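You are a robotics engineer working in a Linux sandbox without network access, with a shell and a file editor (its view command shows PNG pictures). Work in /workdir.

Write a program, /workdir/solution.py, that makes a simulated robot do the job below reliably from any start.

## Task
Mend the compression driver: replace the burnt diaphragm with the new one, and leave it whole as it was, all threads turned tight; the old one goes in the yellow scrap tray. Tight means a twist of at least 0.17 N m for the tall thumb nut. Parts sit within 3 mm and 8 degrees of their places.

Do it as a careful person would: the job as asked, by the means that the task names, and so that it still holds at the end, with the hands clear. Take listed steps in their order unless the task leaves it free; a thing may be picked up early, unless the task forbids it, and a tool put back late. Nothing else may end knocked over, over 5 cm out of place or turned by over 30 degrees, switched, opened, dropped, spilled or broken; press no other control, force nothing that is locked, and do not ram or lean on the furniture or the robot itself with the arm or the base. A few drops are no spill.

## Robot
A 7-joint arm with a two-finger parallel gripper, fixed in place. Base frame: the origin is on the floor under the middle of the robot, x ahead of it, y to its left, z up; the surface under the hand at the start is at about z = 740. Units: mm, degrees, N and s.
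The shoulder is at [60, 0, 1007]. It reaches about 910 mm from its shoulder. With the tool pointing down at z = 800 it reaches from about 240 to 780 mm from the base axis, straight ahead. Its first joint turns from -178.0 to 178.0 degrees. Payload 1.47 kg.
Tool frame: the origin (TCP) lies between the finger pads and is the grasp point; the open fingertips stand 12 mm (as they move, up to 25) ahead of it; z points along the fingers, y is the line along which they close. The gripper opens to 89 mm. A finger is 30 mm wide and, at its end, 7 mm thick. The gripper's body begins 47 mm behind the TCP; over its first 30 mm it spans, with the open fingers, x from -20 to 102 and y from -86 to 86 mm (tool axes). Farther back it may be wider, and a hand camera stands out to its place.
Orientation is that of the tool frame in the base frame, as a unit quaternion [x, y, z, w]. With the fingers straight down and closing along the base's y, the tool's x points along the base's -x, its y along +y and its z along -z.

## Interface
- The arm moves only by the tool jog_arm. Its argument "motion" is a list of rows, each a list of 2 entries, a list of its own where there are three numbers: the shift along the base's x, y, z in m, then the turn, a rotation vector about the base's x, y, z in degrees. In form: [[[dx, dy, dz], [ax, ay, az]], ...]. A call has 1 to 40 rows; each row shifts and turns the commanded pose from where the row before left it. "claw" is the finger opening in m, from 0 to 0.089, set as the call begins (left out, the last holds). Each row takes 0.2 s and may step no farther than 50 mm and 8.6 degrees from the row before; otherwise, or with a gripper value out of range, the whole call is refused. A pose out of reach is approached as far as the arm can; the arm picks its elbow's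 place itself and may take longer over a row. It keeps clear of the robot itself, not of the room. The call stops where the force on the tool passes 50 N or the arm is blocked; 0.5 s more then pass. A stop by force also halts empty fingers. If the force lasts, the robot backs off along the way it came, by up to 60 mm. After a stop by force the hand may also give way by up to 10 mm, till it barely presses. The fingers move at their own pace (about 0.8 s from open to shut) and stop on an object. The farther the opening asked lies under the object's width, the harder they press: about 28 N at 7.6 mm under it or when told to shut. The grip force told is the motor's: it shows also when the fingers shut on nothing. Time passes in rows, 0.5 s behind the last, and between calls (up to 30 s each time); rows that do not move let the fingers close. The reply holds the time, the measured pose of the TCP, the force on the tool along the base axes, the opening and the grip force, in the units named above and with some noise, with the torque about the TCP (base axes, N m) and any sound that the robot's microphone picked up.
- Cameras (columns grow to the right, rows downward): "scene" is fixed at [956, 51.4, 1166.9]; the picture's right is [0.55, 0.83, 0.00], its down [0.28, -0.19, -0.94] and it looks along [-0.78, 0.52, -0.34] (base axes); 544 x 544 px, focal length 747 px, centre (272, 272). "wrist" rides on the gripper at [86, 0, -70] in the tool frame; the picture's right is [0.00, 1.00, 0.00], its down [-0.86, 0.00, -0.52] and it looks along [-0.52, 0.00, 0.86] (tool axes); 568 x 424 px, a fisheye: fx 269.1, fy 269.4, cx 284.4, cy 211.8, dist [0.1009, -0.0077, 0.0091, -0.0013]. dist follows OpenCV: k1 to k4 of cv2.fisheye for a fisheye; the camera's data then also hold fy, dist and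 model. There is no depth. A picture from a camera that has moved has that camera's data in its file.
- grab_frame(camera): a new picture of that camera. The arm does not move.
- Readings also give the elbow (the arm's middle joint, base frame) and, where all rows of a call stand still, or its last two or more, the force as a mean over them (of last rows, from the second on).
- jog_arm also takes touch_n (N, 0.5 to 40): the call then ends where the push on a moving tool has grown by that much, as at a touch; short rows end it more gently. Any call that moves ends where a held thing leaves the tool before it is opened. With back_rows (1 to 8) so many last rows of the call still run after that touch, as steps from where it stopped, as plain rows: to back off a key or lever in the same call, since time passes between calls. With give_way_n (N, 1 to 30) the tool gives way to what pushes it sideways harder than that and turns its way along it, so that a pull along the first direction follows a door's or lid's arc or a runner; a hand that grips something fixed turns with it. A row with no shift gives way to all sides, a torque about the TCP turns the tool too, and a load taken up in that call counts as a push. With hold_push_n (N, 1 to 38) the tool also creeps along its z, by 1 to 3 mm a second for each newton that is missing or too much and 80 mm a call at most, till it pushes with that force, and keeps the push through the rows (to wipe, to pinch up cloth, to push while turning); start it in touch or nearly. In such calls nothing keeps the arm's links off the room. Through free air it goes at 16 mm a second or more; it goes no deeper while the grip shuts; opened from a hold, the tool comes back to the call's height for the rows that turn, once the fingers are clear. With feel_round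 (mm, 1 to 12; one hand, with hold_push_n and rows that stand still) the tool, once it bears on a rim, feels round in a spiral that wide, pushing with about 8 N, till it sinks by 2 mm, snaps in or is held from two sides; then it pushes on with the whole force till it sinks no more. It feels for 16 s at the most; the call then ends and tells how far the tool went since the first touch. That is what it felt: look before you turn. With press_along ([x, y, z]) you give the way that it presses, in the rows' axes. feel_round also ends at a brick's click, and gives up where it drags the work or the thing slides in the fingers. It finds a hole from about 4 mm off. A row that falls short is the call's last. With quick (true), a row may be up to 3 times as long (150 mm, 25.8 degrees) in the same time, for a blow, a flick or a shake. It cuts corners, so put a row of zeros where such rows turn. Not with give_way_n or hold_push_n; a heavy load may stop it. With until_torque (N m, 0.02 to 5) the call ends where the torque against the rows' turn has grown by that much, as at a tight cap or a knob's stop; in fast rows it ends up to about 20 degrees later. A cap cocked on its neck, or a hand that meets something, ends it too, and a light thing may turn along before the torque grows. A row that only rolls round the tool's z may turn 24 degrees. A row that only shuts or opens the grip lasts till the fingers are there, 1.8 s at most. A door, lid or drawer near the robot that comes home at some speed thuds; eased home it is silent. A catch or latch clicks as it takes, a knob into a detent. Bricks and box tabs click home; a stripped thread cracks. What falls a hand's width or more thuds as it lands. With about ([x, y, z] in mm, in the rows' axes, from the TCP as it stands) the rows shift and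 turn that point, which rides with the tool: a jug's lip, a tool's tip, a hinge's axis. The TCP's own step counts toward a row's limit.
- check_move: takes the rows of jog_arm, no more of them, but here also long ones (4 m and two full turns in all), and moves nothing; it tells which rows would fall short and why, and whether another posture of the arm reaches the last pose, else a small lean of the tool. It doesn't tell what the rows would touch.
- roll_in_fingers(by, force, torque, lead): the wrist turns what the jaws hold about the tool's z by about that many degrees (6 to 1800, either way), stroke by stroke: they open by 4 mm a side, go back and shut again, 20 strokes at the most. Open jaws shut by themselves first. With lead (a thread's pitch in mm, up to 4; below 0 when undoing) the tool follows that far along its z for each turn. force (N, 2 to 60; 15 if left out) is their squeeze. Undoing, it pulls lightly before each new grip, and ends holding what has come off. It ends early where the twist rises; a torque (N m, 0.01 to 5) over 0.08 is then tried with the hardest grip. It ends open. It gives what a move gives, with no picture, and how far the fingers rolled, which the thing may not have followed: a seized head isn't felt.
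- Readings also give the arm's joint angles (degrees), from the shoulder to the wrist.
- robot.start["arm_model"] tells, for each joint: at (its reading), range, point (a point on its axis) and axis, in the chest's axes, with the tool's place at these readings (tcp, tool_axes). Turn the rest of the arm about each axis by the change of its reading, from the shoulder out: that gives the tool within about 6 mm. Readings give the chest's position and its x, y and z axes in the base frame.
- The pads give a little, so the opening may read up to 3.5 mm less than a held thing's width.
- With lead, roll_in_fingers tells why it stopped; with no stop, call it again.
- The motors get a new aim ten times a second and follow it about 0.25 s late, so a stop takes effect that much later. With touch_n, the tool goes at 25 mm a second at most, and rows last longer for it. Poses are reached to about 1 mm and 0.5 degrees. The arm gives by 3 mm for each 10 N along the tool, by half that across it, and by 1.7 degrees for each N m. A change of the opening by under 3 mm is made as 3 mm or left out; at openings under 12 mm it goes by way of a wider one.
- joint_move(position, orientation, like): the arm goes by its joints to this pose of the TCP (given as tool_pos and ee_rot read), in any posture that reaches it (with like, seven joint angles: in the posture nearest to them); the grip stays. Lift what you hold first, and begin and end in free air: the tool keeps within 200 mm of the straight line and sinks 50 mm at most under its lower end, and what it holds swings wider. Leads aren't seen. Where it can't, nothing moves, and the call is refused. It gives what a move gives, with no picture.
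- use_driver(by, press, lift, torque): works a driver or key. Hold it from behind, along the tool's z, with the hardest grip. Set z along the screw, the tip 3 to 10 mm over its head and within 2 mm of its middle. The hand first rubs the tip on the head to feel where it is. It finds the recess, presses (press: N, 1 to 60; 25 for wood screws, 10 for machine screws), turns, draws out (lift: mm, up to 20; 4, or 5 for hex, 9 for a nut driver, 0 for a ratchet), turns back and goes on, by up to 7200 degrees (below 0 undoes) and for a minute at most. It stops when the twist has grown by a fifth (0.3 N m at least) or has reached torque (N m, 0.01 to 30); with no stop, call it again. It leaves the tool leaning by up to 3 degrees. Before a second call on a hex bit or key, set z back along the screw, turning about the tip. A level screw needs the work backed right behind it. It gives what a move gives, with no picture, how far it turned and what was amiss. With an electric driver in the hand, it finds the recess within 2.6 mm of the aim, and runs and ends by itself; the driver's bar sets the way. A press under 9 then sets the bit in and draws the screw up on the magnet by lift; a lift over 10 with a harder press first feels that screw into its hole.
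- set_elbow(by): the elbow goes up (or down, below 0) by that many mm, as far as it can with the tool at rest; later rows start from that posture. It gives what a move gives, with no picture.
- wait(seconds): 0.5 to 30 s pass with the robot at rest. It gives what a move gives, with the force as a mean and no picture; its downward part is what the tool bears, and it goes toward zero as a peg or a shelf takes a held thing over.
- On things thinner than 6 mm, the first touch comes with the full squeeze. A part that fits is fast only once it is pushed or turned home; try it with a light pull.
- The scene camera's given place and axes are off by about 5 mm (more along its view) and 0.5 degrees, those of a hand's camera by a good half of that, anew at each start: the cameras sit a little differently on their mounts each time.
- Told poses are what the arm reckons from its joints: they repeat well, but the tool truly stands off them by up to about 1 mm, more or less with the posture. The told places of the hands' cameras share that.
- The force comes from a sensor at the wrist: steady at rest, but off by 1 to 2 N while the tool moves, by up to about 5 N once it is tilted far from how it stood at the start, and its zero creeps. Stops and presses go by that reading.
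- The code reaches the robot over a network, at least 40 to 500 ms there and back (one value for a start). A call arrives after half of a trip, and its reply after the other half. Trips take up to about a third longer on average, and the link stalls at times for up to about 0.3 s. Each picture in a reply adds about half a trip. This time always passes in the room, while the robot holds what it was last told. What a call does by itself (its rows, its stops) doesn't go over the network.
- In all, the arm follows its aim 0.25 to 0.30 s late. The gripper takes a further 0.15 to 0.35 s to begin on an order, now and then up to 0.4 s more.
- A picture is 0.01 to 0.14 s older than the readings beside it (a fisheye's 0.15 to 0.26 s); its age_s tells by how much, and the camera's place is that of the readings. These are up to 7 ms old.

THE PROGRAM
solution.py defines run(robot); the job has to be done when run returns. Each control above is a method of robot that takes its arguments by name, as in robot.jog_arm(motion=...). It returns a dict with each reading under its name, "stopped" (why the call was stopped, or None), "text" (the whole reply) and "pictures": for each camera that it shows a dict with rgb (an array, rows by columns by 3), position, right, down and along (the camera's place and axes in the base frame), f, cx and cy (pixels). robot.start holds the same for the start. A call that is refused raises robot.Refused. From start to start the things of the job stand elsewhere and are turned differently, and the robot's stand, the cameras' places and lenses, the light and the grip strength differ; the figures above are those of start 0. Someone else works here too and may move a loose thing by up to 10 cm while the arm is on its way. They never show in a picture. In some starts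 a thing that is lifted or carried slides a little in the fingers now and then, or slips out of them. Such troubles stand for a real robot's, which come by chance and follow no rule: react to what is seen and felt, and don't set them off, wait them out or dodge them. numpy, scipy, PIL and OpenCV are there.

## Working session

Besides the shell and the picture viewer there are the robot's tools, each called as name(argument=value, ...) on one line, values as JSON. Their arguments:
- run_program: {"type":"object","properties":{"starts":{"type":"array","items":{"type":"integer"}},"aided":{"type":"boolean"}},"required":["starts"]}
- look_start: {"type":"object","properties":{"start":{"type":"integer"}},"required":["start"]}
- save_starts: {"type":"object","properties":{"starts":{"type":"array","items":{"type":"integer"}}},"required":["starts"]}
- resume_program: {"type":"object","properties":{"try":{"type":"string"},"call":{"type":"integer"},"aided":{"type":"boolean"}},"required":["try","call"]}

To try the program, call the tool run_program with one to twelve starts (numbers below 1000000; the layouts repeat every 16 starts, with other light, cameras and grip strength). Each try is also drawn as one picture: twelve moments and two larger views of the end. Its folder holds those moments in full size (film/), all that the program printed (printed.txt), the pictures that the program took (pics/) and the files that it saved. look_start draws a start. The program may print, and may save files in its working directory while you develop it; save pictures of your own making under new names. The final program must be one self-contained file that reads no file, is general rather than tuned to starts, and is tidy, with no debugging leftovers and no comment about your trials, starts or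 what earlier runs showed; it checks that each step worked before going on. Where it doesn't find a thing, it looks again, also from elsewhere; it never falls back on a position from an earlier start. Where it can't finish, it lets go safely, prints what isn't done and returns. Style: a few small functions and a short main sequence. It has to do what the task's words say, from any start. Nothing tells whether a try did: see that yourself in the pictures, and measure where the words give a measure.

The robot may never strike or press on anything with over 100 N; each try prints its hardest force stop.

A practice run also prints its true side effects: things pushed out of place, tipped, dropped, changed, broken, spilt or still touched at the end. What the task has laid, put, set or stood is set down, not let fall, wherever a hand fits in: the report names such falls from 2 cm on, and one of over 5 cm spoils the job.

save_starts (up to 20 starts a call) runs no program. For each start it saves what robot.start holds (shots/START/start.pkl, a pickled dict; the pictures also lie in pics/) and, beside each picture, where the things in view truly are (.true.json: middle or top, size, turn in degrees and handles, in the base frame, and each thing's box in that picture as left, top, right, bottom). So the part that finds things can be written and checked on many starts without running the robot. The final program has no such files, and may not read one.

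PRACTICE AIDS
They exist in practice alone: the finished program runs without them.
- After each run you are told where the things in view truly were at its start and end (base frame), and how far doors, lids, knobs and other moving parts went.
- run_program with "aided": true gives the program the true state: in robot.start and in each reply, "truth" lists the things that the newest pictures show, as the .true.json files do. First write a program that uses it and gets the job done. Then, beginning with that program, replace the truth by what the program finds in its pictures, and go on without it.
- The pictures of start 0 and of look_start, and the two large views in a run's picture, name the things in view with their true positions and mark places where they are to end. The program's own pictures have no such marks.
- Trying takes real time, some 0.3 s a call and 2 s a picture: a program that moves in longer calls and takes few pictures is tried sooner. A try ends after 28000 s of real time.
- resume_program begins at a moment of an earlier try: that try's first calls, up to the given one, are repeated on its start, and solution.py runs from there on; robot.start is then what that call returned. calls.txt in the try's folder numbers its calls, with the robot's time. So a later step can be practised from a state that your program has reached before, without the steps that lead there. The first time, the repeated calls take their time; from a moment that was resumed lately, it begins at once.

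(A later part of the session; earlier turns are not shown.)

View /workdir/pics/h204.png

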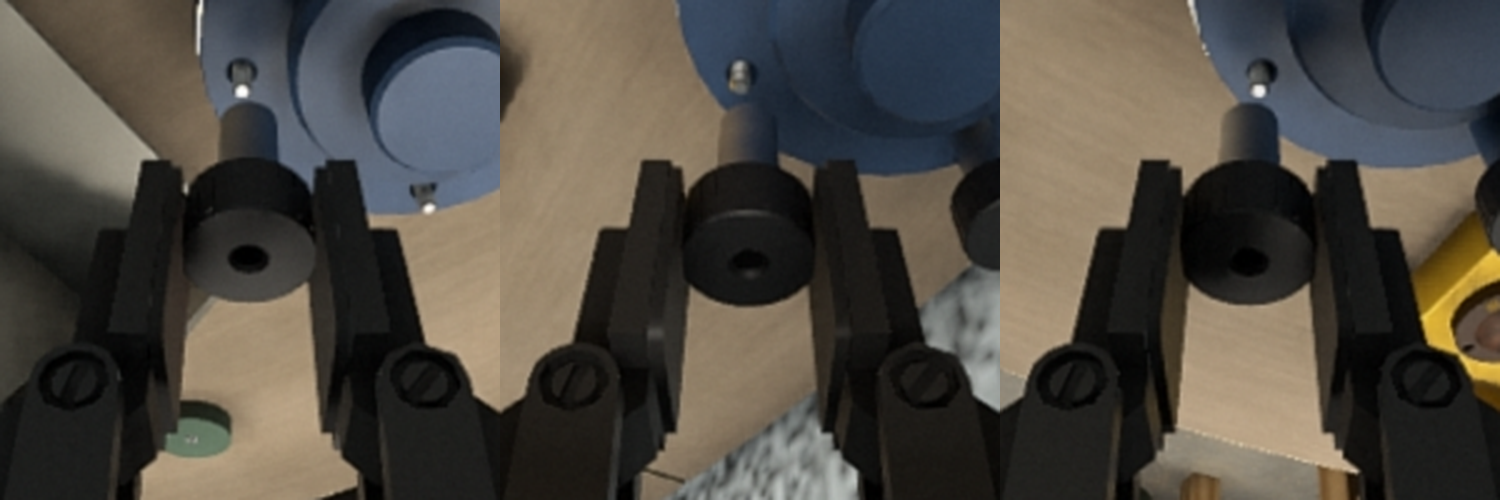

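run_program(starts=[204,195,220,236], aided=true)

```text
start 204: the program ran to its end; ended at 2164 s after 975 calls; force stops 0; side effects: none; picture: runs/040_start204/film.png
truly, at the start (base frame, mm): compression driver middle [233.0, 604.0, 773.0], turned 18.0 degrees; new diaphragm middle [124.0, 466.0, 748.0], turned 180.0 degrees; driver cover middle [233.0, 604.0, 809.0], turned 18.0 degrees; tall thumb nut middle [212.0, 563.0, 819.0], turned 18.0 degrees; tall thumb nut middle [275.0, 583.0, 819.0], turned 18.0 degrees; tall thumb nut middle [255.0, 646.0, 819.0], turned 18.0 degrees; tall thumb nut middle [192.0, 626.0, 819.0], turned 18.0 degrees; yellow scrap tray top [405.0, 472.0, 744.0], turned 0.0 degrees; leaflet middle [-85.0, 622.0, 873.0], turned 0.0 degrees
truly, at the end (base frame, mm): compression driver middle [233.0, 603.0, 773.0], turned 18.0 degrees; driver cover middle [233.0, 603.0, 809.0], turned 18.0 degrees; tall thumb nut middle [212.0, 562.0, 819.0], turned -177.0 degrees; tall thumb nut middle [274.0, 583.0, 819.0], turned 124.0 degrees; tall thumb nut middle [254.0, 645.0, 819.0], turned -7.0 degrees; tall thumb nut middle [191.0, 624.0, 819.0], turned 33.0 degrees; burnt diaphragm middle [402.0, 475.0, 752.0], turned -25.0 degrees; yellow scrap tray top [405.0, 472.0, 744.0], turned 0.0 degrees; leaflet middle [-85.0, 622.0, 873.0], turned 0.0 degrees; scrap tray middle [405.0, 472.0, 754.0], turned 0.0 degrees
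truly, parts that move: electric cross screwdriver shaft turns from 0 (shut) to 360 (open) degrees: -0 at the start, -0 to -0 on the way, -0 at the end; way bar (green end pushed in: it drives in; red: o slides from -5 (shut) to 5 (open) mm: 5 at the start, 5 to 5 on the way, 5 at the end
nut 1 is tight at 0.25 N m
nut 3 is tight at 0.24 N m
nut 2 is tight at 0.26 N m
nut 4 is tight at 0.27 N m
the driver is mended

start 195: the program ran to its end; ended at 1836 s after 915 calls; force stops 0; side effects: none; picture: runs/040_start195/film.png
truly, at the start (base frame, mm): compression driver middle [315.0, -311.0, 773.0], turned -82.0 degrees; new diaphragm middle [381.0, 13.0, 754.0], turned -179.0 degrees; driver cover middle [315.0, -311.0, 809.0], turned -82.0 degrees; tall thumb nut middle [278.0, -283.0, 819.0], turned -82.0 degrees; tall thumb nut middle [288.0, -348.0, 819.0], turned -82.0 degrees; tall thumb nut middle [353.0, -339.0, 819.0], turned -82.0 degrees; tall thumb nut middle [343.0, -273.0, 819.0], turned -82.0 degrees; yellow scrap tray top [511.0, -261.0, 744.0], turned 176.0 degrees; brass thumb nut middle [210.0, -775.0, 747.0], turned 90.0 degrees; nylon clamp washer middle [285.0, -775.0, 744.0], turned 90.0 degrees; small copper coil middle [370.0, -775.0, 750.0], turned 90.0 degrees
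truly, at the end (base frame, mm): compression driver middle [314.0, -311.0, 773.0], turned -85.0 degrees; driver cover middle [315.0, -312.0, 809.0], turned -85.0 degrees; tall thumb nut middle [278.0, -282.0, 819.0], turned 131.0 degrees; tall thumb nut middle [285.0, -347.0, 819.0], turned 34.0 degrees; tall thumb nut middle [350.0, -341.0, 819.0], turned 132.0 degrees; tall thumb nut middle [344.0, -275.0, 819.0], turned 138.0 degrees; burnt diaphragm middle [506.0, -263.0, 752.0], turned -80.0 degrees; yellow scrap tray top [511.0, -261.0, 744.0], turned 176.0 degrees; scrap tray middle [511.0, -261.0, 754.0], turned 176.0 degrees; leaflet middle [534.0, 41.0, 873.0], turned -88.0 degrees
the cover slipped from the fingers
nut 1 is tight at 0.27 N m
nut 3 is tight at 0.24 N m
nut 2 is tight at 0.28 N m
nut 4 is tight at 0.24 N m
the driver is mended

start 220: the program ran to its end; ended at 2201 s after 989 calls; force stops 0; side effects: none; picture: runs/040_start220/film.png
truly, at the start (base frame, mm): compression driver middle [233.0, 604.0, 773.0], turned 18.0 degrees; new diaphragm middle [124.0, 466.0, 748.0], turned 180.0 degrees; driver cover middle [233.0, 604.0, 809.0], turned 18.0 degrees; tall thumb nut middle [212.0, 563.0, 819.0], turned 18.0 degrees; tall thumb nut middle [275.0, 583.0, 819.0], turned 18.0 degrees; tall thumb nut middle [255.0, 646.0, 819.0], turned 18.0 degrees; tall thumb nut middle [192.0, 626.0, 819.0], turned 18.0 degrees; yellow scrap tray top [405.0, 472.0, 744.0], turned 0.0 degrees; scrap tray middle [405.0, 472.0, 754.0], turned 0.0 degrees; leaflet middle [-85.0, 622.0, 873.0], turned 0.0 degrees
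truly, at the end (base frame, mm): compression driver middle [234.0, 605.0, 773.0], turned 18.0 degrees; driver cover middle [234.0, 605.0, 809.0], turned 19.0 degrees; tall thumb nut middle [213.0, 563.0, 819.0], turned 135.0 degrees; tall thumb nut middle [275.0, 584.0, 819.0], turned 120.0 degrees; tall thumb nut middle [254.0, 646.0, 819.0], turned -89.0 degrees; tall thumb nut middle [192.0, 625.0, 819.0], turned -60.0 degrees; burnt diaphragm middle [401.0, 476.0, 752.0], turned -30.0 degrees; yellow scrap tray top [405.0, 472.0, 744.0], turned 0.0 degrees; leaflet middle [-85.0, 622.0, 873.0], turned 0.0 degrees; scrap tray middle [405.0, 472.0, 754.0], turned 0.0 degrees
truly, parts that move: way bar (green end pushed in: it drives in; red: o slides from -5 (shut) to 5 (open) mm: 5 at the start, 5 to 5 on the way, 5 at the end; electric cross screwdriver shaft turns from 0 (shut) to 360 (open) degrees: -0 at the start, -0 to -0 on the way, -0 at the end
nut 1 is tight at 0.28 N m
nut 3 is tight at 0.26 N m
nut 2 is tight at 0.28 N m
nut 4 is tight at 0.26 N m
the driver is mended

start 236: the program ran to its end; ended at 2300 s after 1043 calls; force stops 0; side effects: none; picture: runs/040_start236/film.png
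truly, at the start (base frame, mm): compression driver middle [233.0, 604.0, 773.0], turned 18.0 degrees; new diaphragm middle [124.0, 466.0, 748.0], turned 180.0 degrees; driver cover middle [233.0, 604.0, 809.0], turned 18.0 degrees; tall thumb nut middle [212.0, 563.0, 819.0], turned 18.0 degrees; tall thumb nut middle [275.0, 583.0, 819.0], turned 18.0 degrees; tall thumb nut middle [255.0, 646.0, 819.0], turned 18.0 degrees; tall thumb nut middle [192.0, 626.0, 819.0], turned 18.0 degrees; yellow scrap tray top [405.0, 472.0, 744.0], turned 0.0 degrees; leaflet middle [-85.0, 622.0, 873.0], turned 0.0 degrees
truly, at the end (base frame, mm): compression driver middle [234.0, 605.0, 773.0], turned 18.0 degrees; driver cover middle [235.0, 606.0, 809.0], turned 18.0 degrees; tall thumb nut middle [213.0, 564.0, 819.0], turned -170.0 degrees; tall thumb nut middle [276.0, 584.0, 819.0], turned 128.0 degrees; tall thumb nut middle [255.0, 647.0, 819.0], turned 38.0 degrees; tall thumb nut middle [193.0, 626.0, 819.0], turned 32.0 degrees; burnt diaphragm middle [401.0, 477.0, 752.0], turned -24.0 degrees; yellow scrap tray top [405.0, 472.0, 744.0], turned 0.0 degrees; leaflet middle [-85.0, 622.0, 873.0], turned 0.0 degrees; scrap tray middle [405.0, 472.0, 754.0], turned 0.0 degrees
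truly, parts that move: electric cross screwdriver shaft turns from 0 (shut) to 360 (open) degrees: -0 at the start, -0 to -0 on the way, -0 at the end; way bar (green end pushed in: it drives in; red: o slides from -5 (shut) to 5 (open) mm: 5 at the start, 5 to 5 on the way, 5 at the end
the nut slipped from the fingers
the nut slipped from the fingers
nut 1 is tight at 0.27 N m
nut 3 is tight at 0.25 N m
nut 2 is tight at 0.29 N m
nut 4 is tight at 0.27 N m
the driver is mended
```

```bash
cd /workdir && python3 - <<'E'
import glob,re
ns=sorted(int(re.findall(r'(\d+)_wrist',f)[0]) for f in glob.glob('runs/039_start204/pics/*_wrist.png'))[1:]
C=[l.split() for l in open('runs/039_start204/calls.txt')]
g=[int(c[0]) for c in C if c[3]=='grab_frame']
m=dict(zip(ns,g)); print(len(ns),len(g),m[775],m[827],m[878],m[918],m[1018],m[1059])
for a,b in((878,918),(1018,1059)):
    print(' '.join(f"{C[i][0]}:{C[i][3][:3]}{float(C[i][1])-float(C[i-1][1]):.1f}" for i in range(m[a]-4,m[b])))
E
```

```text
130 130 715 766 816 854 953 993
813:jog8.9 814:jog2.4 815:jog1.3 816:gra0.2 817:jog1.9 818:jog1.3 819:jog1.6 820:jog1.4 821:jog1.4 822:jog17.5 823:jog1.2 824:jog1.4 825:jog1.4 826:jog1.4 827:jog1.4 828:jog1.5 829:jog3.4 830:jog1.4 831:jog1.4 832:jog1.4 833:jog3.1 834:jog5.2 835:jog4.4 836:jog4.6 837:jog4.4 838:jog4.8 839:jog4.5 840:jog5.6 841:jog5.4 842:jog4.6 843:jog4.5 844:jog4.8 845:jog4.4 846:jog4.8 847:jog4.2 848:jog3.2 849:jog2.2 850:jog1.4 851:che0.3 852:jog4.4 853:jog1.2 854:gra0.3
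950:che0.4 951:jog2.6 952:jog1.2 953:gra0.3 954:jog2.1 955:jog1.2 956:jog1.4 957:jog1.5 958:jog1.9 959:jog3.4 960:jog1.4 961:jog1.4 962:jog1.5 963:jog1.3 964:jog3.7 965:jog4.1 966:jog3.5 967:jog3.9 968:jog3.7 969:jog4.1 970:jog3.8 971:jog3.8 972:jog3.6 973:jog4.8 974:jog3.7 975:jog4.5 976:jog3.7 977:jog3.8 978:jog3.6 979:jog4.7 980:jog4.4 981:jog4.0 982:jog3.6 983:jog4.6 984:jog4.4 985:jog3.8 986:jog3.6 987:jog2.8 988:jog2.5 989:jog1.4 990:che0.3 991:jog5.7 992:jog1.2 993:gra0.3
```

```bash
cd /workdir && for r in runs/035_* runs/036_* runs/038_* runs/040_*; do if grep -q feel_round $r/log.txt; then echo "== $r"; grep -n -B7 -A9 feel_round $r/log.txt | grep -E "feel_round|## (approach|start|hold|    square)|touch_n" | cut -c1-330; fi; done
```

```text
== runs/035_start158
98-## hold nut 1 [ -0.  -0. -55.   0.   0.   0.] -> [  2.69   0.23 -50.57  -0.48   0.38   0.  ] 0.56
99-##     square [  3.25   0.47 -50.19  -0.     0.     0.  ] 0.61
100-98 188.0 jog_ [1.5, -2.9, -14.8] 0 {'touch_n': 3} -> [-51.2, 351.1, 814.9] 110.1 F [0.1, 0.1, 0.0] M [-0.01, 0.02, 0.01] g 24.7 27.7 j 60.5 -10.0  
102-100 190.0 jog_ [0.0, 0.0, -22.0] 0 {'touch_n': 3.0} -> [-51.2, 351.4, 814.8] 110.1 F [0.1, 0.0, 1.2] M [0.02, -0.01, 0.01] g 24.7 27.7 j 60.5 -9.9 stopped in row 2: the force on the tool changed by as much as was aske 
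103:101 196.5 jog_ [0.0, 0.0, 0.0] 0 {'hold_push_n': 6, 'feel_round': 4, 'press_along': [0, 0, -1]} -> [-47.9, 352.2, 803.2] 110.0 F [0.41, -0.7, 4.97] M [0.0, 0.03, 0.0] g 24.7 27.9 j 61.7 -5.5 stopped in row 4: it sank and bears again, or is held from two sides;  ['the tool went since the first touch: [3.4, 0.8, -11.3]']
104-## approach nut 1 [3.33 1.15 4.81]
110-## hold nut 1 [  3.25   0.47 -50.19  -0.     0.     0.  ] -> [ -1.5    0.66 -48.71  -0.11   7.93  -0.01] 0.64
111-107 202.3 jog_ [0.9, -1.8, -11.7] 0 {'touch_n': 3} -> [-50.2, 349.9, 814.2] 110.1 F [0.2, -0.1, 0.2] M [0.05, 0.04, 0.0] g 24.7 28.0 j 56.6 -18.7 stopped in row 3: the force on the tool changed by as much as was aske 
112:108 208.4 jog_ [0.0, 0.0, 0.0] 0 {'hold_push_n': 6, 'feel_round': 4, 'press_along': [0, 0, -1]} -> [-52.9, 346.4, 803.1] 110.0 F [0.48, -0.8, 4.92] M [-0.02, -0.02, 0.0] g 24.7 28.0 j 58.9 -15.4 stopped in row 4: it sank and bears again, or is held from two sides;  ['the tool went since the first touch: [-2.6, -3.9, -11.3]']
113-## approach nut 1 [-2.61 -2.89  6.45]
119-## hold nut 1 [ -1.5    0.66 -48.71  -0.11   7.93  -0.01] -> [ -6.79   0.67 -53.    -0.37  11.43   0.01] 0.77
120-114 214.5 jog_ [-0.2, 1.4, -5.2] 0 {'touch_n': 3} -> [-50.4, 350.8, 817.3] 110.0 F [0.0, -0.6, 0.3] M [0.06, 0.0, 0.0] g 24.7 28.1 j 42.5 -19.9  
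== runs/035_start161
461-## hold cover [  0.53  -0.36 -49.3   -0.    -0.   155.85] -> [  0.27   0.31 -49.34  -0.08   0.41 155.73] 0.71
462-##     square [  0.37   0.37 -49.33  -0.     0.   155.71] 0.68
463-461 889.5 jog_ [0.0, -0.7, -10.0] 0 {'touch_n': 3} -> [152.3, 520.0, 861.3] -11.4 F [0.1, -0.6, -2.7] M [0.09, -0.01, 0.01] g 36.0 27.9 j -14.6 87.4  
466-464 893.4 jog_ [0.0, 0.0, -27.0] 0 {'touch_n': 3.0} -> [151.6, 518.5, 854.4] -11.5 F [-1.1, 0.0, -1.7] M [0.13, 0.0, -0.03] g 36.0 27.1 j -14.3 87.3 stopped in row 6: the force on the tool changed by as much as was aske 
467:465 912.3 jog_ [0.0, 0.0, 0.0] 0 {'hold_push_n': 6, 'feel_round': 4, 'press_along': [0, 0, -1]} -> [151.1, 518.8, 839.0] -9.5 F [-0.71, -0.93, 2.72] M [0.01, 0.1, -0.2] g 36.0 27.6 j -11.9 86.3  ['the tool went since the first touch: [-0.2, -0.4, -0.4]']
468-## approach cover [-0.41 -0.14 -0.53]
== runs/035_start162
355-## hold nut 4 [ -0.  -0. -55.   0.   0.   0.] -> [  1.14  -0.02 -55.64  -0.     0.19   0.  ] 0.2
356-##     square [  1.23  -0.03 -55.67  -0.     0.     0.  ] 0.2
357-352 514.6 jog_ [0.0, 0.0, -10.0] 0 {'touch_n': 3} -> [-103.5, 410.0, 819.2] -110.0 F [0.8, -0.8, 0.4] M [0.13, 0.11, 0.02] g 24.8 27.0 j 57.6 -123.1  
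360-355 519.2 jog_ [0.0, 0.0, -22.0] 0 {'touch_n': 3.0} -> [-102.2, 410.2, 806.3] -110.0 F [0.8, -0.6, 0.8] M [0.13, 0.11, 0.02] g 24.8 27.8 j 55.3 -121.0 stopped in row 8: the force on the tool changed by as much as was aske 
361:356 536.3 jog_ [0.0, 0.0, 0.0] 0 {'hold_push_n': 6, 'feel_round': 4, 'press_along': [0, 0, -1]} -> [-99.2, 416.1, 804.3] -110.4 F [1.22, -1.65, 6.21] M [0.0, 0.32, -0.02] g 23.9 28.1 j 55.3 -120.7  ['the tool went since the first touch: [3.0, 5.7, -2.0]']
362-## approach nut 4 [2.75 6.5  1.  ]
== runs/036_start170
92-## hold nut 1 [ -0.  -0. -55.   0.   0.   0.] -> [  2.45   0.18 -52.38  -0.27  -0.26   0.01] 0.48
93-##     square [  3.05   0.29 -51.48  -0.     0.     0.01] 0.48
94-92 185.7 jog_ [1.3, -2.8, -13.5] 0 {'touch_n': 3} -> [-51.8, 351.2, 815.8] 110.0 F [-0.2, -0.4, -0.5] M [0.05, -0.04, -0.01] g 24.5 28.3 j 46.2 -6.8  
98-96 190.9 jog_ [0.0, 0.0, -22.0] 0 {'touch_n': 3.0} -> [-51.3, 353.3, 805.9] 109.9 F [-1.7, 2.8, -1.3] M [0.14, 0.03, 0.0] g 24.5 28.5 j 46.5 -4.9 stopped in row 7: the force on the tool changed by as much as was aske 
99:97 208.3 jog_ [0.0, 0.0, 0.0] 0 {'hold_push_n': 6, 'feel_round': 4, 'press_along': [0, 0, -1]} -> [-54.0, 356.7, 802.3] 109.4 F [-0.67, -0.26, 5.37] M [-0.2, -0.05, 0.0] g 24.1 28.3 j 47.4 2.4  ['the tool went since the first touch: [-2.7, 3.3, -1.0]']
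100-## approach nut 1 [-2.72  4.78  2.62]
154-## hold nut 2 [ -0.  -0. -55.   0.   0.   0.] -> [  2.51   0.26 -51.17  -0.25   0.93   0.01] 0.48
155-##     square [  3.59   0.34 -50.71  -0.     0.     0.01] 0.48
156-152 344.6 jog_ [1.0, -3.5, -14.3] 0 {'touch_n': 3} -> [3.0, 350.0, 815.2] 100.0 F [0.3, -0.3, 0.3] M [0.0, -0.02, 0.0] g 24.8 28.0 j 43.1 -7.8 stopped in row 4: the force on the tool changed by as much as was aske 
157:153 351.6 jog_ [0.0, 0.0, 0.0] 0 {'hold_push_n': 6, 'feel_round': 4, 'press_along': [0, 0, -1]} -> [5.3, 345.9, 803.4] 100.0 F [0.09, -0.76, 4.71] M [-0.01, 0.03, 0.0] g 24.5 28.3 j 43.6 -6.8 stopped in row 4: it sank and bears again, or is held from two sides;  ['the tool went since the first touch: [2.2, -4.0, -11.8]']
158-## approach nut 2 [ 1.93 -5.26  4.49]
164-## hold nut 2 [  3.59   0.34 -50.71  -0.     0.     0.01] -> [  2.61   0.3  -49.98  -0.41   2.73   0.01] 0.56
165-##     square [  3.83   0.18 -50.31   0.     0.     0.01] 0.47
166-159 358.0 jog_ [-0.1, -0.3, -10.4] 0 {'touch_n': 3} -> [2.9, 351.5, 814.9] 99.9 F [-0.1, -0.1, 0.4] M [0.01, -0.04, 0.0] g 24.5 27.8 j 43.5 -7.2 stopped in row 3: the force on the tool changed by as much as was aske 
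167:160 365.1 jog_ [0.0, 0.0, 0.0] 0 {'hold_push_n': 6, 'feel_round': 4, 'press_along': [0, 0, -1]} -> [2.4, 354.4, 803.4] 99.8 F [0.35, -0.73, 4.82] M [0.02, -0.03, 0.0] g 24.5 27.5 j 44.3 -4.3 stopped in row 4: it sank and bears again, or is held from two sides;  ['the tool went since the first touch: [-0.7, 2.7, -11.5]']
168-## approach nut 2 [-0.85  3.51  4.89]
174-## hold nut 2 [  3.83   0.18 -50.31   0.     0.     0.01] -> [  2.46   0.27 -49.94   0.14   2.41   0.01] 0.52
175-##     square [  3.51   0.22 -50.57   0.     0.     0.01] 0.38
176-166 371.4 jog_ [0.0, 0.0, -10.0] 0 {'touch_n': 3} -> [3.0, 351.5, 814.9] 100.0 F [0.0, -0.2, 0.2] M [0.05, 0.02, 0.0] g 24.5 28.1 j 43.7 -7.0 stopped in row 3: the force on the tool changed by as much as was aske 
177:167 377.3 jog_ [0.0, 0.0, 0.0] 0 {'hold_push_n': 6, 'feel_round': 4, 'press_along': [0, 0, -1]} -> [1.3, 347.6, 803.5] 100.0 F [0.19, -0.98, 4.59] M [0.03, 0.03, 0.0] g 24.5 27.7 j 44.6 -4.8 stopped in row 4: it sank and bears again, or is held from two sides;  ['the tool went since the first touch: [-1.7, -4.0, -11.4]']
178-## approach nut 2 [-1.95 -3.29  4.99]
184-## hold nut 2 [  3.83   0.18 -50.31   0.     0.     0.01] -> [  1.87   0.27 -49.22   0.03   3.24   0.01] 0.53
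185-##     square [  2.43   0.26 -48.43   0.    -0.     0.01] 0.34
186-173 383.3 jog_ [0.0, 0.0, -10.0] 0 {'touch_n': 3} -> [3.3, 351.4, 814.9] 100.0 F [0.3, 0.1, 1.0] M [0.02, 0.0, 0.0] g 24.5 27.8 j 43.7 -7.4 stopped in row 3: the force on the tool changed by as much as was aske 
187:174 388.6 jog_ [0.0, 0.0, 0.0] 0 {'hold_push_n': 6, 'feel_round': 4, 'press_along': [0, 0, -1]} -> [2.1, 347.8, 803.3] 100.2 F [0.15, -0.95, 4.39] M [0.03, -0.01, 0.0] g 24.5 27.7 j 44.4 -5.9 stopped in row 4: it sank and bears again, or is held from two sides;  ['the tool went since the first touch: [-1.2, -4.0, -11.4]']
188-## approach nut 2 [-1.15 -3.09  4.79]
194-## hold nut 2 [  3.83   0.18 -50.31   0.     0.     0.01] -> [  1.05   0.26 -49.34   0.15   3.87   0.01] 0.67
195-##     square [  1.2    0.29 -49.2   -0.     0.     0.01] 0.34
196-180 395.2 jog_ [0.0, 0.0, -10.0] 0 {'touch_n': 3} -> [3.4, 351.0, 814.8] 99.7 F [0.1, -0.4, 0.2] M [0.03, 0.02, 0.0] g 24.5 27.8 j 43.8 -7.3 stopped in row 3: the force on the tool changed by as much as was aske 
197:181 400.0 jog_ [0.0, 0.0, 0.0] 0 {'hold_push_n': 6, 'feel_round': 4, 'press_along': [0, 0, -1]} -> [5.6, 348.8, 803.5] 99.9 F [0.13, -1.41, 4.22] M [0.07, 0.02, 0.0] g 24.5 28.2 j 44.2 -6.5 stopped in row 4: it sank and bears again, or is held from two sides;  ['the tool went since the first touch: [2.3, -2.4, -11.4]']
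198-## approach nut 2 [ 2.35 -2.09  4.99]
204-## hold nut 2 [  3.83   0.18 -50.31   0.     0.     0.01] -> [ -0.1    0.44 -50.1   -0.5    5.79   0.02] 0.51
205-187 405.9 jog_ [0.9, -1.0, -10.5] 0 {'touch_n': 3} -> [3.9, 349.7, 814.2] 100.0 F [-0.4, 0.0, 0.0] M [-0.01, 0.0, 0.0] g 24.5 27.3 j 42.1 -13.7 stopped in row 3: the force on the tool changed by as much as was aske 
206:188 413.9 jog_ [0.0, 0.0, 0.0] 0 {'hold_push_n': 6, 'feel_round': 4, 'press_along': [0, 0, -1]} -> [4.9, 351.8, 803.0] 100.3 F [-0.01, 1.32, 4.42] M [0.03, 0.03, 0.0] g 24.5 27.9 j 42.6 -13.8 stopped in row 4: it sank and bears again, or is held from two sides;  ['the tool went since the first touch: [1.1, 0.5, -0.1]']
207-## approach nut 2 [0.77 1.89 4.96]
== runs/036_start176
717-## hold nut 2 [  0.21   0.51 -54.5    0.23   0.02 111.88] -> [ -0.06   0.27 -54.27   0.65   0.24 111.88] 0.93
718-##     square [  0.13  -0.15 -54.23   0.     0.   111.88] 0.97
719-711 1400.4 jog_ [-0.5, 1.0, -10.6] 0 {'touch_n': 3} -> [330.0, 472.9, 865.0] -156.2 F [0.4, 0.4, -0.7] M [-0.06, 0.06, 0.01] g 24.8 28.1 j 31.6 -133.2  
721-713 1403.1 jog_ [0.0, 0.0, -14.0] 0 {'touch_n': 3.0} -> [330.2, 473.2, 859.4] -156.2 F [0.9, 0.6, -0.7] M [-0.09, 0.15, 0.01] g 24.8 27.4 j 31.5 -133.0 stopped in row 5: the force on the tool changed by as much as was aske 
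722:714 1420.5 jog_ [0.0, 0.0, 0.0] 0 {'hold_push_n': 6, 'feel_round': 4, 'press_along': [0, 0, -1]} -> [329.4, 470.4, 856.1] -160.1 F [0.66, 0.5, 4.69] M [0.02, 0.02, -0.02] g 24.5 27.9 j 31.6 -128.5  ['the tool went since the first touch: [-0.2, -2.4, -0.8]']
723-## approach nut 2 [-0.71 -2.25 -1.03]
725-## start -1.03 [329.3 469.7 855.8] [3.87 6.73 7.34]
== runs/036_start178
242-## hold nut 2 [ -0.  -0. -55.   0.   0.   0.] -> [  2.74   0.3  -51.08  -0.21   0.19   0.  ] 0.52
243-##     square [  3.19   0.44 -50.67  -0.     0.     0.  ] 0.56
244-240 428.9 jog_ [2.8, -5.3, -14.4] 0 {'touch_n': 3} -> [-47.0, 348.9, 815.1] 110.4 F [-0.1, 0.1, 0.1] M [-0.03, -0.01, 0.0] g 24.4 27.9 j 51.8 -9.3  
246-242 431.5 jog_ [0.0, 0.0, -22.0] 0 {'touch_n': 3.0} -> [-47.0, 349.2, 815.1] 110.4 F [0.2, 0.1, 0.4] M [0.0, 0.0, 0.0] g 24.4 27.8 j 51.8 -9.2 stopped in row 2: the force on the tool changed by as much as was aske 
247:243 436.6 jog_ [0.0, 0.0, 0.0] 0 {'hold_push_n': 6, 'feel_round': 4, 'press_along': [0, 0, -1]} -> [-48.2, 346.8, 803.5] 110.4 F [-0.1, -0.99, 4.63] M [-0.01, 0.0, -0.01] g 24.4 28.0 j 52.7 -6.6 stopped in row 4: it sank and bears again, or is held from two sides;  ['the tool went since the first touch: [-1.0, -2.7, -11.4]']
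248-## approach nut 2 [-1.67 -2.38  4.03]
254-## hold nut 2 [  3.19   0.44 -50.67  -0.     0.     0.  ] -> [  1.85   0.49 -49.68  -0.     2.67   0.01] 0.61
255-##     square [  1.23   0.46 -50.97  -0.     0.     0.01] 0.29
256-249 444.1 jog_ [0.0, 0.0, -10.0] 0 {'touch_n': 3} -> [-47.0, 349.5, 815.1] 110.0 F [-0.2, 0.0, -0.1] M [0.01, -0.02, 0.0] g 24.4 27.9 j 52.0 -8.8  
258-251 446.8 jog_ [0.0, 0.0, -22.0] 0 {'touch_n': 3.0} -> [-46.9, 349.7, 815.0] 110.0 F [0.0, 0.1, 0.6] M [0.03, -0.02, -0.01] g 24.4 28.1 j 52.0 -8.8 stopped in row 3: the force on the tool changed by as much as was aske 
259:252 452.2 jog_ [0.0, 0.0, 0.0] 0 {'hold_push_n': 6, 'feel_round': 4, 'press_along': [0, 0, -1]} -> [-45.6, 347.7, 803.5] 109.8 F [-0.24, -0.91, 4.77] M [-0.04, -0.04, 0.0] g 24.4 28.2 j 52.6 -6.8 stopped in row 4: it sank and bears again, or is held from two sides;  ['the tool went since the first touch: [1.3, -2.0, -11.4]']
260-## approach nut 2 [ 0.93 -1.48  4.03]
266-## hold nut 2 [  3.19   0.44 -50.67  -0.     0.     0.  ] -> [  0.48   0.5  -50.07  -0.29   3.96  -0.  ] 0.57
267-##     square [  0.31   0.48 -50.48   0.     0.     0.01] 0.36
268-258 460.2 jog_ [0.0, 0.0, -10.0] 0 {'touch_n': 3} -> [-46.9, 349.3, 815.1] 109.8 F [0.0, 0.1, 0.0] M [-0.02, -0.01, -0.01] g 24.4 28.0 j 52.1 -9.1  
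270-260 463.0 jog_ [0.0, 0.0, -22.0] 0 {'touch_n': 3.0} -> [-46.9, 349.1, 812.7] 109.8 F [0.0, -0.3, 0.1] M [0.0, 0.01, 0.0] g 24.4 28.0 j 52.3 -8.7 stopped in row 3: the force on the tool changed by as much as was aske 
271:261 481.1 jog_ [0.0, 0.0, 0.0] 0 {'hold_push_n': 6, 'feel_round': 4, 'press_along': [0, 0, -1]} -> [-45.1, 346.3, 803.1] 109.0 F [-0.08, -0.94, 5.84] M [-0.18, -0.05, 0.0] g 24.4 27.8 j 53.2 -6.1  ['the tool went since the first touch: [1.8, -2.6, -0.4]']
272-## approach nut 2 [ 1.43 -2.88  3.63]
278-## hold nut 2 [  3.19   0.44 -50.67  -0.     0.     0.  ] -> [ -1.25   0.42 -47.86   0.21   9.81   0.  ] 0.57
279-267 488.9 jog_ [2.5, -3.2, -10.8] 0 {'touch_n': 3} -> [-44.6, 344.9, 812.3] 111.0 F [0.6, -0.6, -0.4] M [-0.14, -0.04, -0.01] g 24.4 28.2 j 48.7 -20.8 stopped in row 3: the force on the tool changed by as much as was aske 
280:268 491.8 jog_ [0.0, 0.0, 0.0] 0 {'hold_push_n': 6, 'feel_round': 4, 'press_along': [0, 0, -1]} -> [-44.8, 344.5, 802.6] 111.0 F [0.17, -2.05, 3.86] M [-0.08, -0.02, 0.01] g 24.4 28.0 j 49.9 -19.6 stopped in row 4: it sank and bears again, or is held from two sides;  ['the tool went since the first touch: [0.0, -0.8, -9.5]']
281-## approach nut 2 [ 0.63 -1.11  6.42]
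287-## hold nut 2 [ -1.25   0.42 -47.86   0.21   9.81   0.  ] -> [ -6.31   0.48 -52.92   0.08  11.33   0.02] 0.74
288-274 499.6 jog_ [-0.8, 2.6, -4.2] 0 {'touch_n': 3} -> [-46.5, 348.2, 817.9] 110.0 F [-0.7, 0.8, 0.1] M [-0.11, -0.11, 0.0] g 24.4 27.9 j 47.7 -21.8  
290-276 502.8 jog_ [0.0, 0.0, -22.0] 0 {'touch_n': 3.0} -> [-46.5, 349.7, 811.8] 110.0 F [-0.3, 3.1, 0.7] M [0.09, -0.01, -0.01] g 24.4 28.2 j 48.6 -20.9 stopped in row 6: the force on the tool changed by as much as was aske 
291:277 506.0 jog_ [0.0, 0.0, 0.0] 0 {'hold_push_n': 6, 'feel_round': 4, 'press_along': [0, 0, -1]} -> [-47.0, 350.8, 802.4] 109.9 F [0.0, 1.39, 3.49] M [-0.04, -0.04, -0.01] g 24.4 27.7 j 50.8 -17.3 stopped in row 4: it sank and bears again, or is held from two sides;  ['the tool went since the first touch: [-0.4, 0.9, -9.0]']
292-## approach nut 2 [-0.79  2.58  0.47]
350-## hold nut 4 [ -0.  -0. -55.   0.   0.   0.] -> [  0.64  -0.05 -55.38   0.01   0.1   -0.  ] 0.2
351-##     square [  0.67  -0.1  -55.38   0.     0.     0.  ] 0.2
352-336 673.8 jog_ [0.0, 0.0, -10.0] 0 {'touch_n': 3} -> [-102.0, 405.9, 818.9] -125.1 F [0.0, 0.0, 0.1] M [0.0, 0.0, -0.01] g 24.8 28.2 j 51.8 -111.0  
355-339 679.0 jog_ [0.0, 0.0, -22.0] 0 {'touch_n': 3.0} -> [-103.2, 407.6, 809.2] -125.1 F [0.1, 0.7, 0.4] M [0.05, -0.02, -0.01] g 24.8 27.4 j 50.3 -108.8 stopped in row 8: the force on the tool changed by as much as was aske 
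356:340 697.2 jog_ [0.0, 0.0, 0.0] 0 {'hold_push_n': 6, 'feel_round': 4, 'press_along': [0, 0, -1]} -> [-104.6, 409.4, 802.0] -125.2 F [0.58, 0.32, 5.77] M [-0.16, -0.04, 0.0] g 24.8 28.1 j 49.8 -106.8  ['the tool went since the first touch: [-1.7, 1.4, -0.8]']
357-## approach nut 4 [-1.75  2.16 -1.8 ]
== runs/036_start179
463-## hold new diaphragm [  0.34   0.39 -24.47  -0.01   0.16 -86.92] -> [  0.38  -0.28 -24.58  -0.09   0.65 -87.01] 0.8
464-##     square [  0.81  -0.35 -24.1   -0.     0.   -87.03] 0.8
465-462 968.1 jog_ [-0.5, 0.7, -10.4] 0 {'touch_n': 3} -> [314.0, -311.5, 824.1] 5.8 F [-0.2, -0.6, 0.2] M [0.12, -0.04, 0.0] g 55.6 28.1 j -3.7 -57.2  
468-465 972.4 jog_ [0.0, 0.0, -16.0] 0 {'touch_n': 3.0} -> [315.5, -310.7, 818.5] 5.8 F [0.5, -0.3, 0.1] M [0.09, 0.06, 0.0] g 55.6 27.7 j -3.6 -57.1 stopped in row 5: the force on the tool changed by as much as was aske 
469:466 990.0 jog_ [0.0, 0.0, 0.0] 0 {'hold_push_n': 6, 'feel_round': 4, 'press_along': [0, 0, -1]} -> [315.7, -310.3, 815.3] 6.3 F [0.01, 0.01, 5.61] M [0.22, 0.12, 0.03] g 55.6 27.9 j -4.5 -56.5  ['the tool went since the first touch: [0.3, 0.6, 0.0]']
470-## approach new diaphragm [0.66 0.16 1.1 ]
== runs/038_start191
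1215-## hold nut 1 [  0.16  -0.56 -54.14  -0.02  -0.23 114.07] -> [  0.29  -0.34 -52.85  -0.68   0.25 114.07] 0.82
1216-##     square [  0.38   0.14 -52.88  -0.     0.   114.07] 0.84
1217-1206 1710.2 jog_ [1.7, 1.4, -10.6] 0 {'touch_n': 3} -> [177.5, 456.8, 864.1] -140.4 F [-0.3, -0.1, 0.3] M [0.02, -0.04, 0.0] g 25.0 27.9 j 91.2 -102.0  
1219-1208 1713.0 jog_ [0.0, 0.0, -14.0] 0 {'touch_n': 3.0} -> [177.9, 456.7, 859.7] -140.4 F [-0.4, -0.2, 0.8] M [0.0, -0.01, 0.0] g 25.0 27.3 j 90.6 -101.9 stopped in row 4: the force on the tool changed by as much as was aske 
1222:1211 1723.0 jog_ [0.0, 0.0, 0.0] 0 {'hold_push_n': 6, 'feel_round': 4, 'press_along': [0, 0, -1]} -> [175.1, 454.4, 856.3] -140.6 F [0.56, -0.21, 5.76] M [0.01, 0.0, 0.0] g 25.0 28.2 j 90.3 -100.9 stopped in row 4: it sank and bears again, or is held from two sides;  ['the tool went since the first touch: [-2.1, -2.5, -3.3]
1224-## approach nut 1 [-2.04 -2.06  0.22]
1226-## start 0.22 [175.3 455.2 856. ] [ 1.12 -3.1   6.57]
== runs/040_start195
545-## hold nut 3 [  0.75   0.44 -54.24   0.08  -0.35   3.81] -> [  0.28   0.41 -54.84   0.12  -3.93   3.8 ] 0.12
546-##     square [ -3.68   0.24 -55.17   0.    -0.     3.8 ] 0.26
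547-544 1055.7 jog_ [0.3, 1.8, -10.1] 0 {'touch_n': 3} -> [287.0, -347.5, 865.2] 87.1 F [0.0, -0.4, -0.4] M [-0.08, 0.06, -0.01] g 24.0 28.2 j -32.5 -142.1 stopped in row 3: the force on the tool changed by as much as was aske 
550:547 1064.4 jog_ [0.0, 0.0, 0.0] 0 {'hold_push_n': 6, 'feel_round': 4, 'press_along': [0, 0, -1]} -> [285.6, -347.6, 865.0] 86.9 F [-0.59, 0.56, 5.64] M [-0.07, 0.09, -0.03] g 24.0 27.7 j -32.6 -142.0 stopped in row 4: it sank and bears again, or is held from two sides;  ['the tool went since the first touch: [-1.5, -0.2, -0.
555-## approach nut 3 [-1.94 -0.28  7.76]
557-## start 7.76 [ 285.5 -347.6  864.8] [0.68 1.42 5.32]
== runs/040_start220
585-583 1261.3 jog_ [1.3, 1.0, -10.1] 0 {'touch_n': 3} -> [255.5, 646.2, 867.1] 37.5 F [0.0, 0.0, 0.2] M [0.04, 0.0, -0.02] g 24.8 28.2 j -12.9 29.7  
589-587 1267.5 jog_ [0.0, 0.0, -14.0] 0 {'touch_n': 3.0} -> [257.3, 647.0, 860.4] 37.5 F [-0.1, -0.3, 0.7] M [0.07, -0.01, -0.02] g 24.8 27.7 j -12.8 29.6 stopped in row 6: the force on the tool changed by as much as was aske 
592:590 1288.0 jog_ [0.0, 0.0, 0.0] 0 {'hold_push_n': 6, 'feel_round': 4, 'press_along': [0, 0, -1]} -> [256.9, 647.7, 856.3] 38.7 F [-0.47, -0.43, 5.47] M [0.03, 0.05, -0.04] g 24.8 28.6 j -10.7 28.8  ['the tool went since the first touch: [0.3, 1.0, -0.9]']
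599-## approach nut 3 [-0.4   1.13 -1.27]
601-## start -1.27 [257.4 645.5 855.7] [ 0.27 -1.66  4.25]
```

```bash
cd /workdir && python3 - <<'E'
import glob,re,numpy as np
from collections import defaultdict
D=defaultdict(list)
for f in glob.glob('runs/038_*/log.txt')+glob.glob('runs/040_*/log.txt'):
    step=''
    for l in open(f):
        if l.startswith('## ====='): step=' '.join(l.split()[2:4])
        m=re.match(r'## approach (.*?) \[(.*)\]',l)
        if m: D[step].append([float(x) for x in m[2].split()])
for k,v in D.items():
    v=np.array(v); print(k,len(v),'z pct',np.percentile(v[:,2],[0,5,25,50,75,95,100]).round(1),'xy max',np.hypot(v[:,0],v[:,1]).max().round(1))
E
```

```text
take off 80 z pct [-0.8 -0.7 -0.1  0.2  0.5  0.8  1.3] xy max 1.3
scrap the 16 z pct [0.4 0.4 0.8 1.  1.4 1.5 1.6] xy max 1.1
put in 16 z pct [-0.   0.2  0.5  1.   1.3  1.6  1.7] xy max 0.8
put the 16 z pct [-0.3 -0.3  0.2  0.4  0.5  2.5  2.6] xy max 1.1
screw on 64 z pct [-1.3 -0.9 -0.2  0.2  0.5  1.   7.8] xy max 2.9
```

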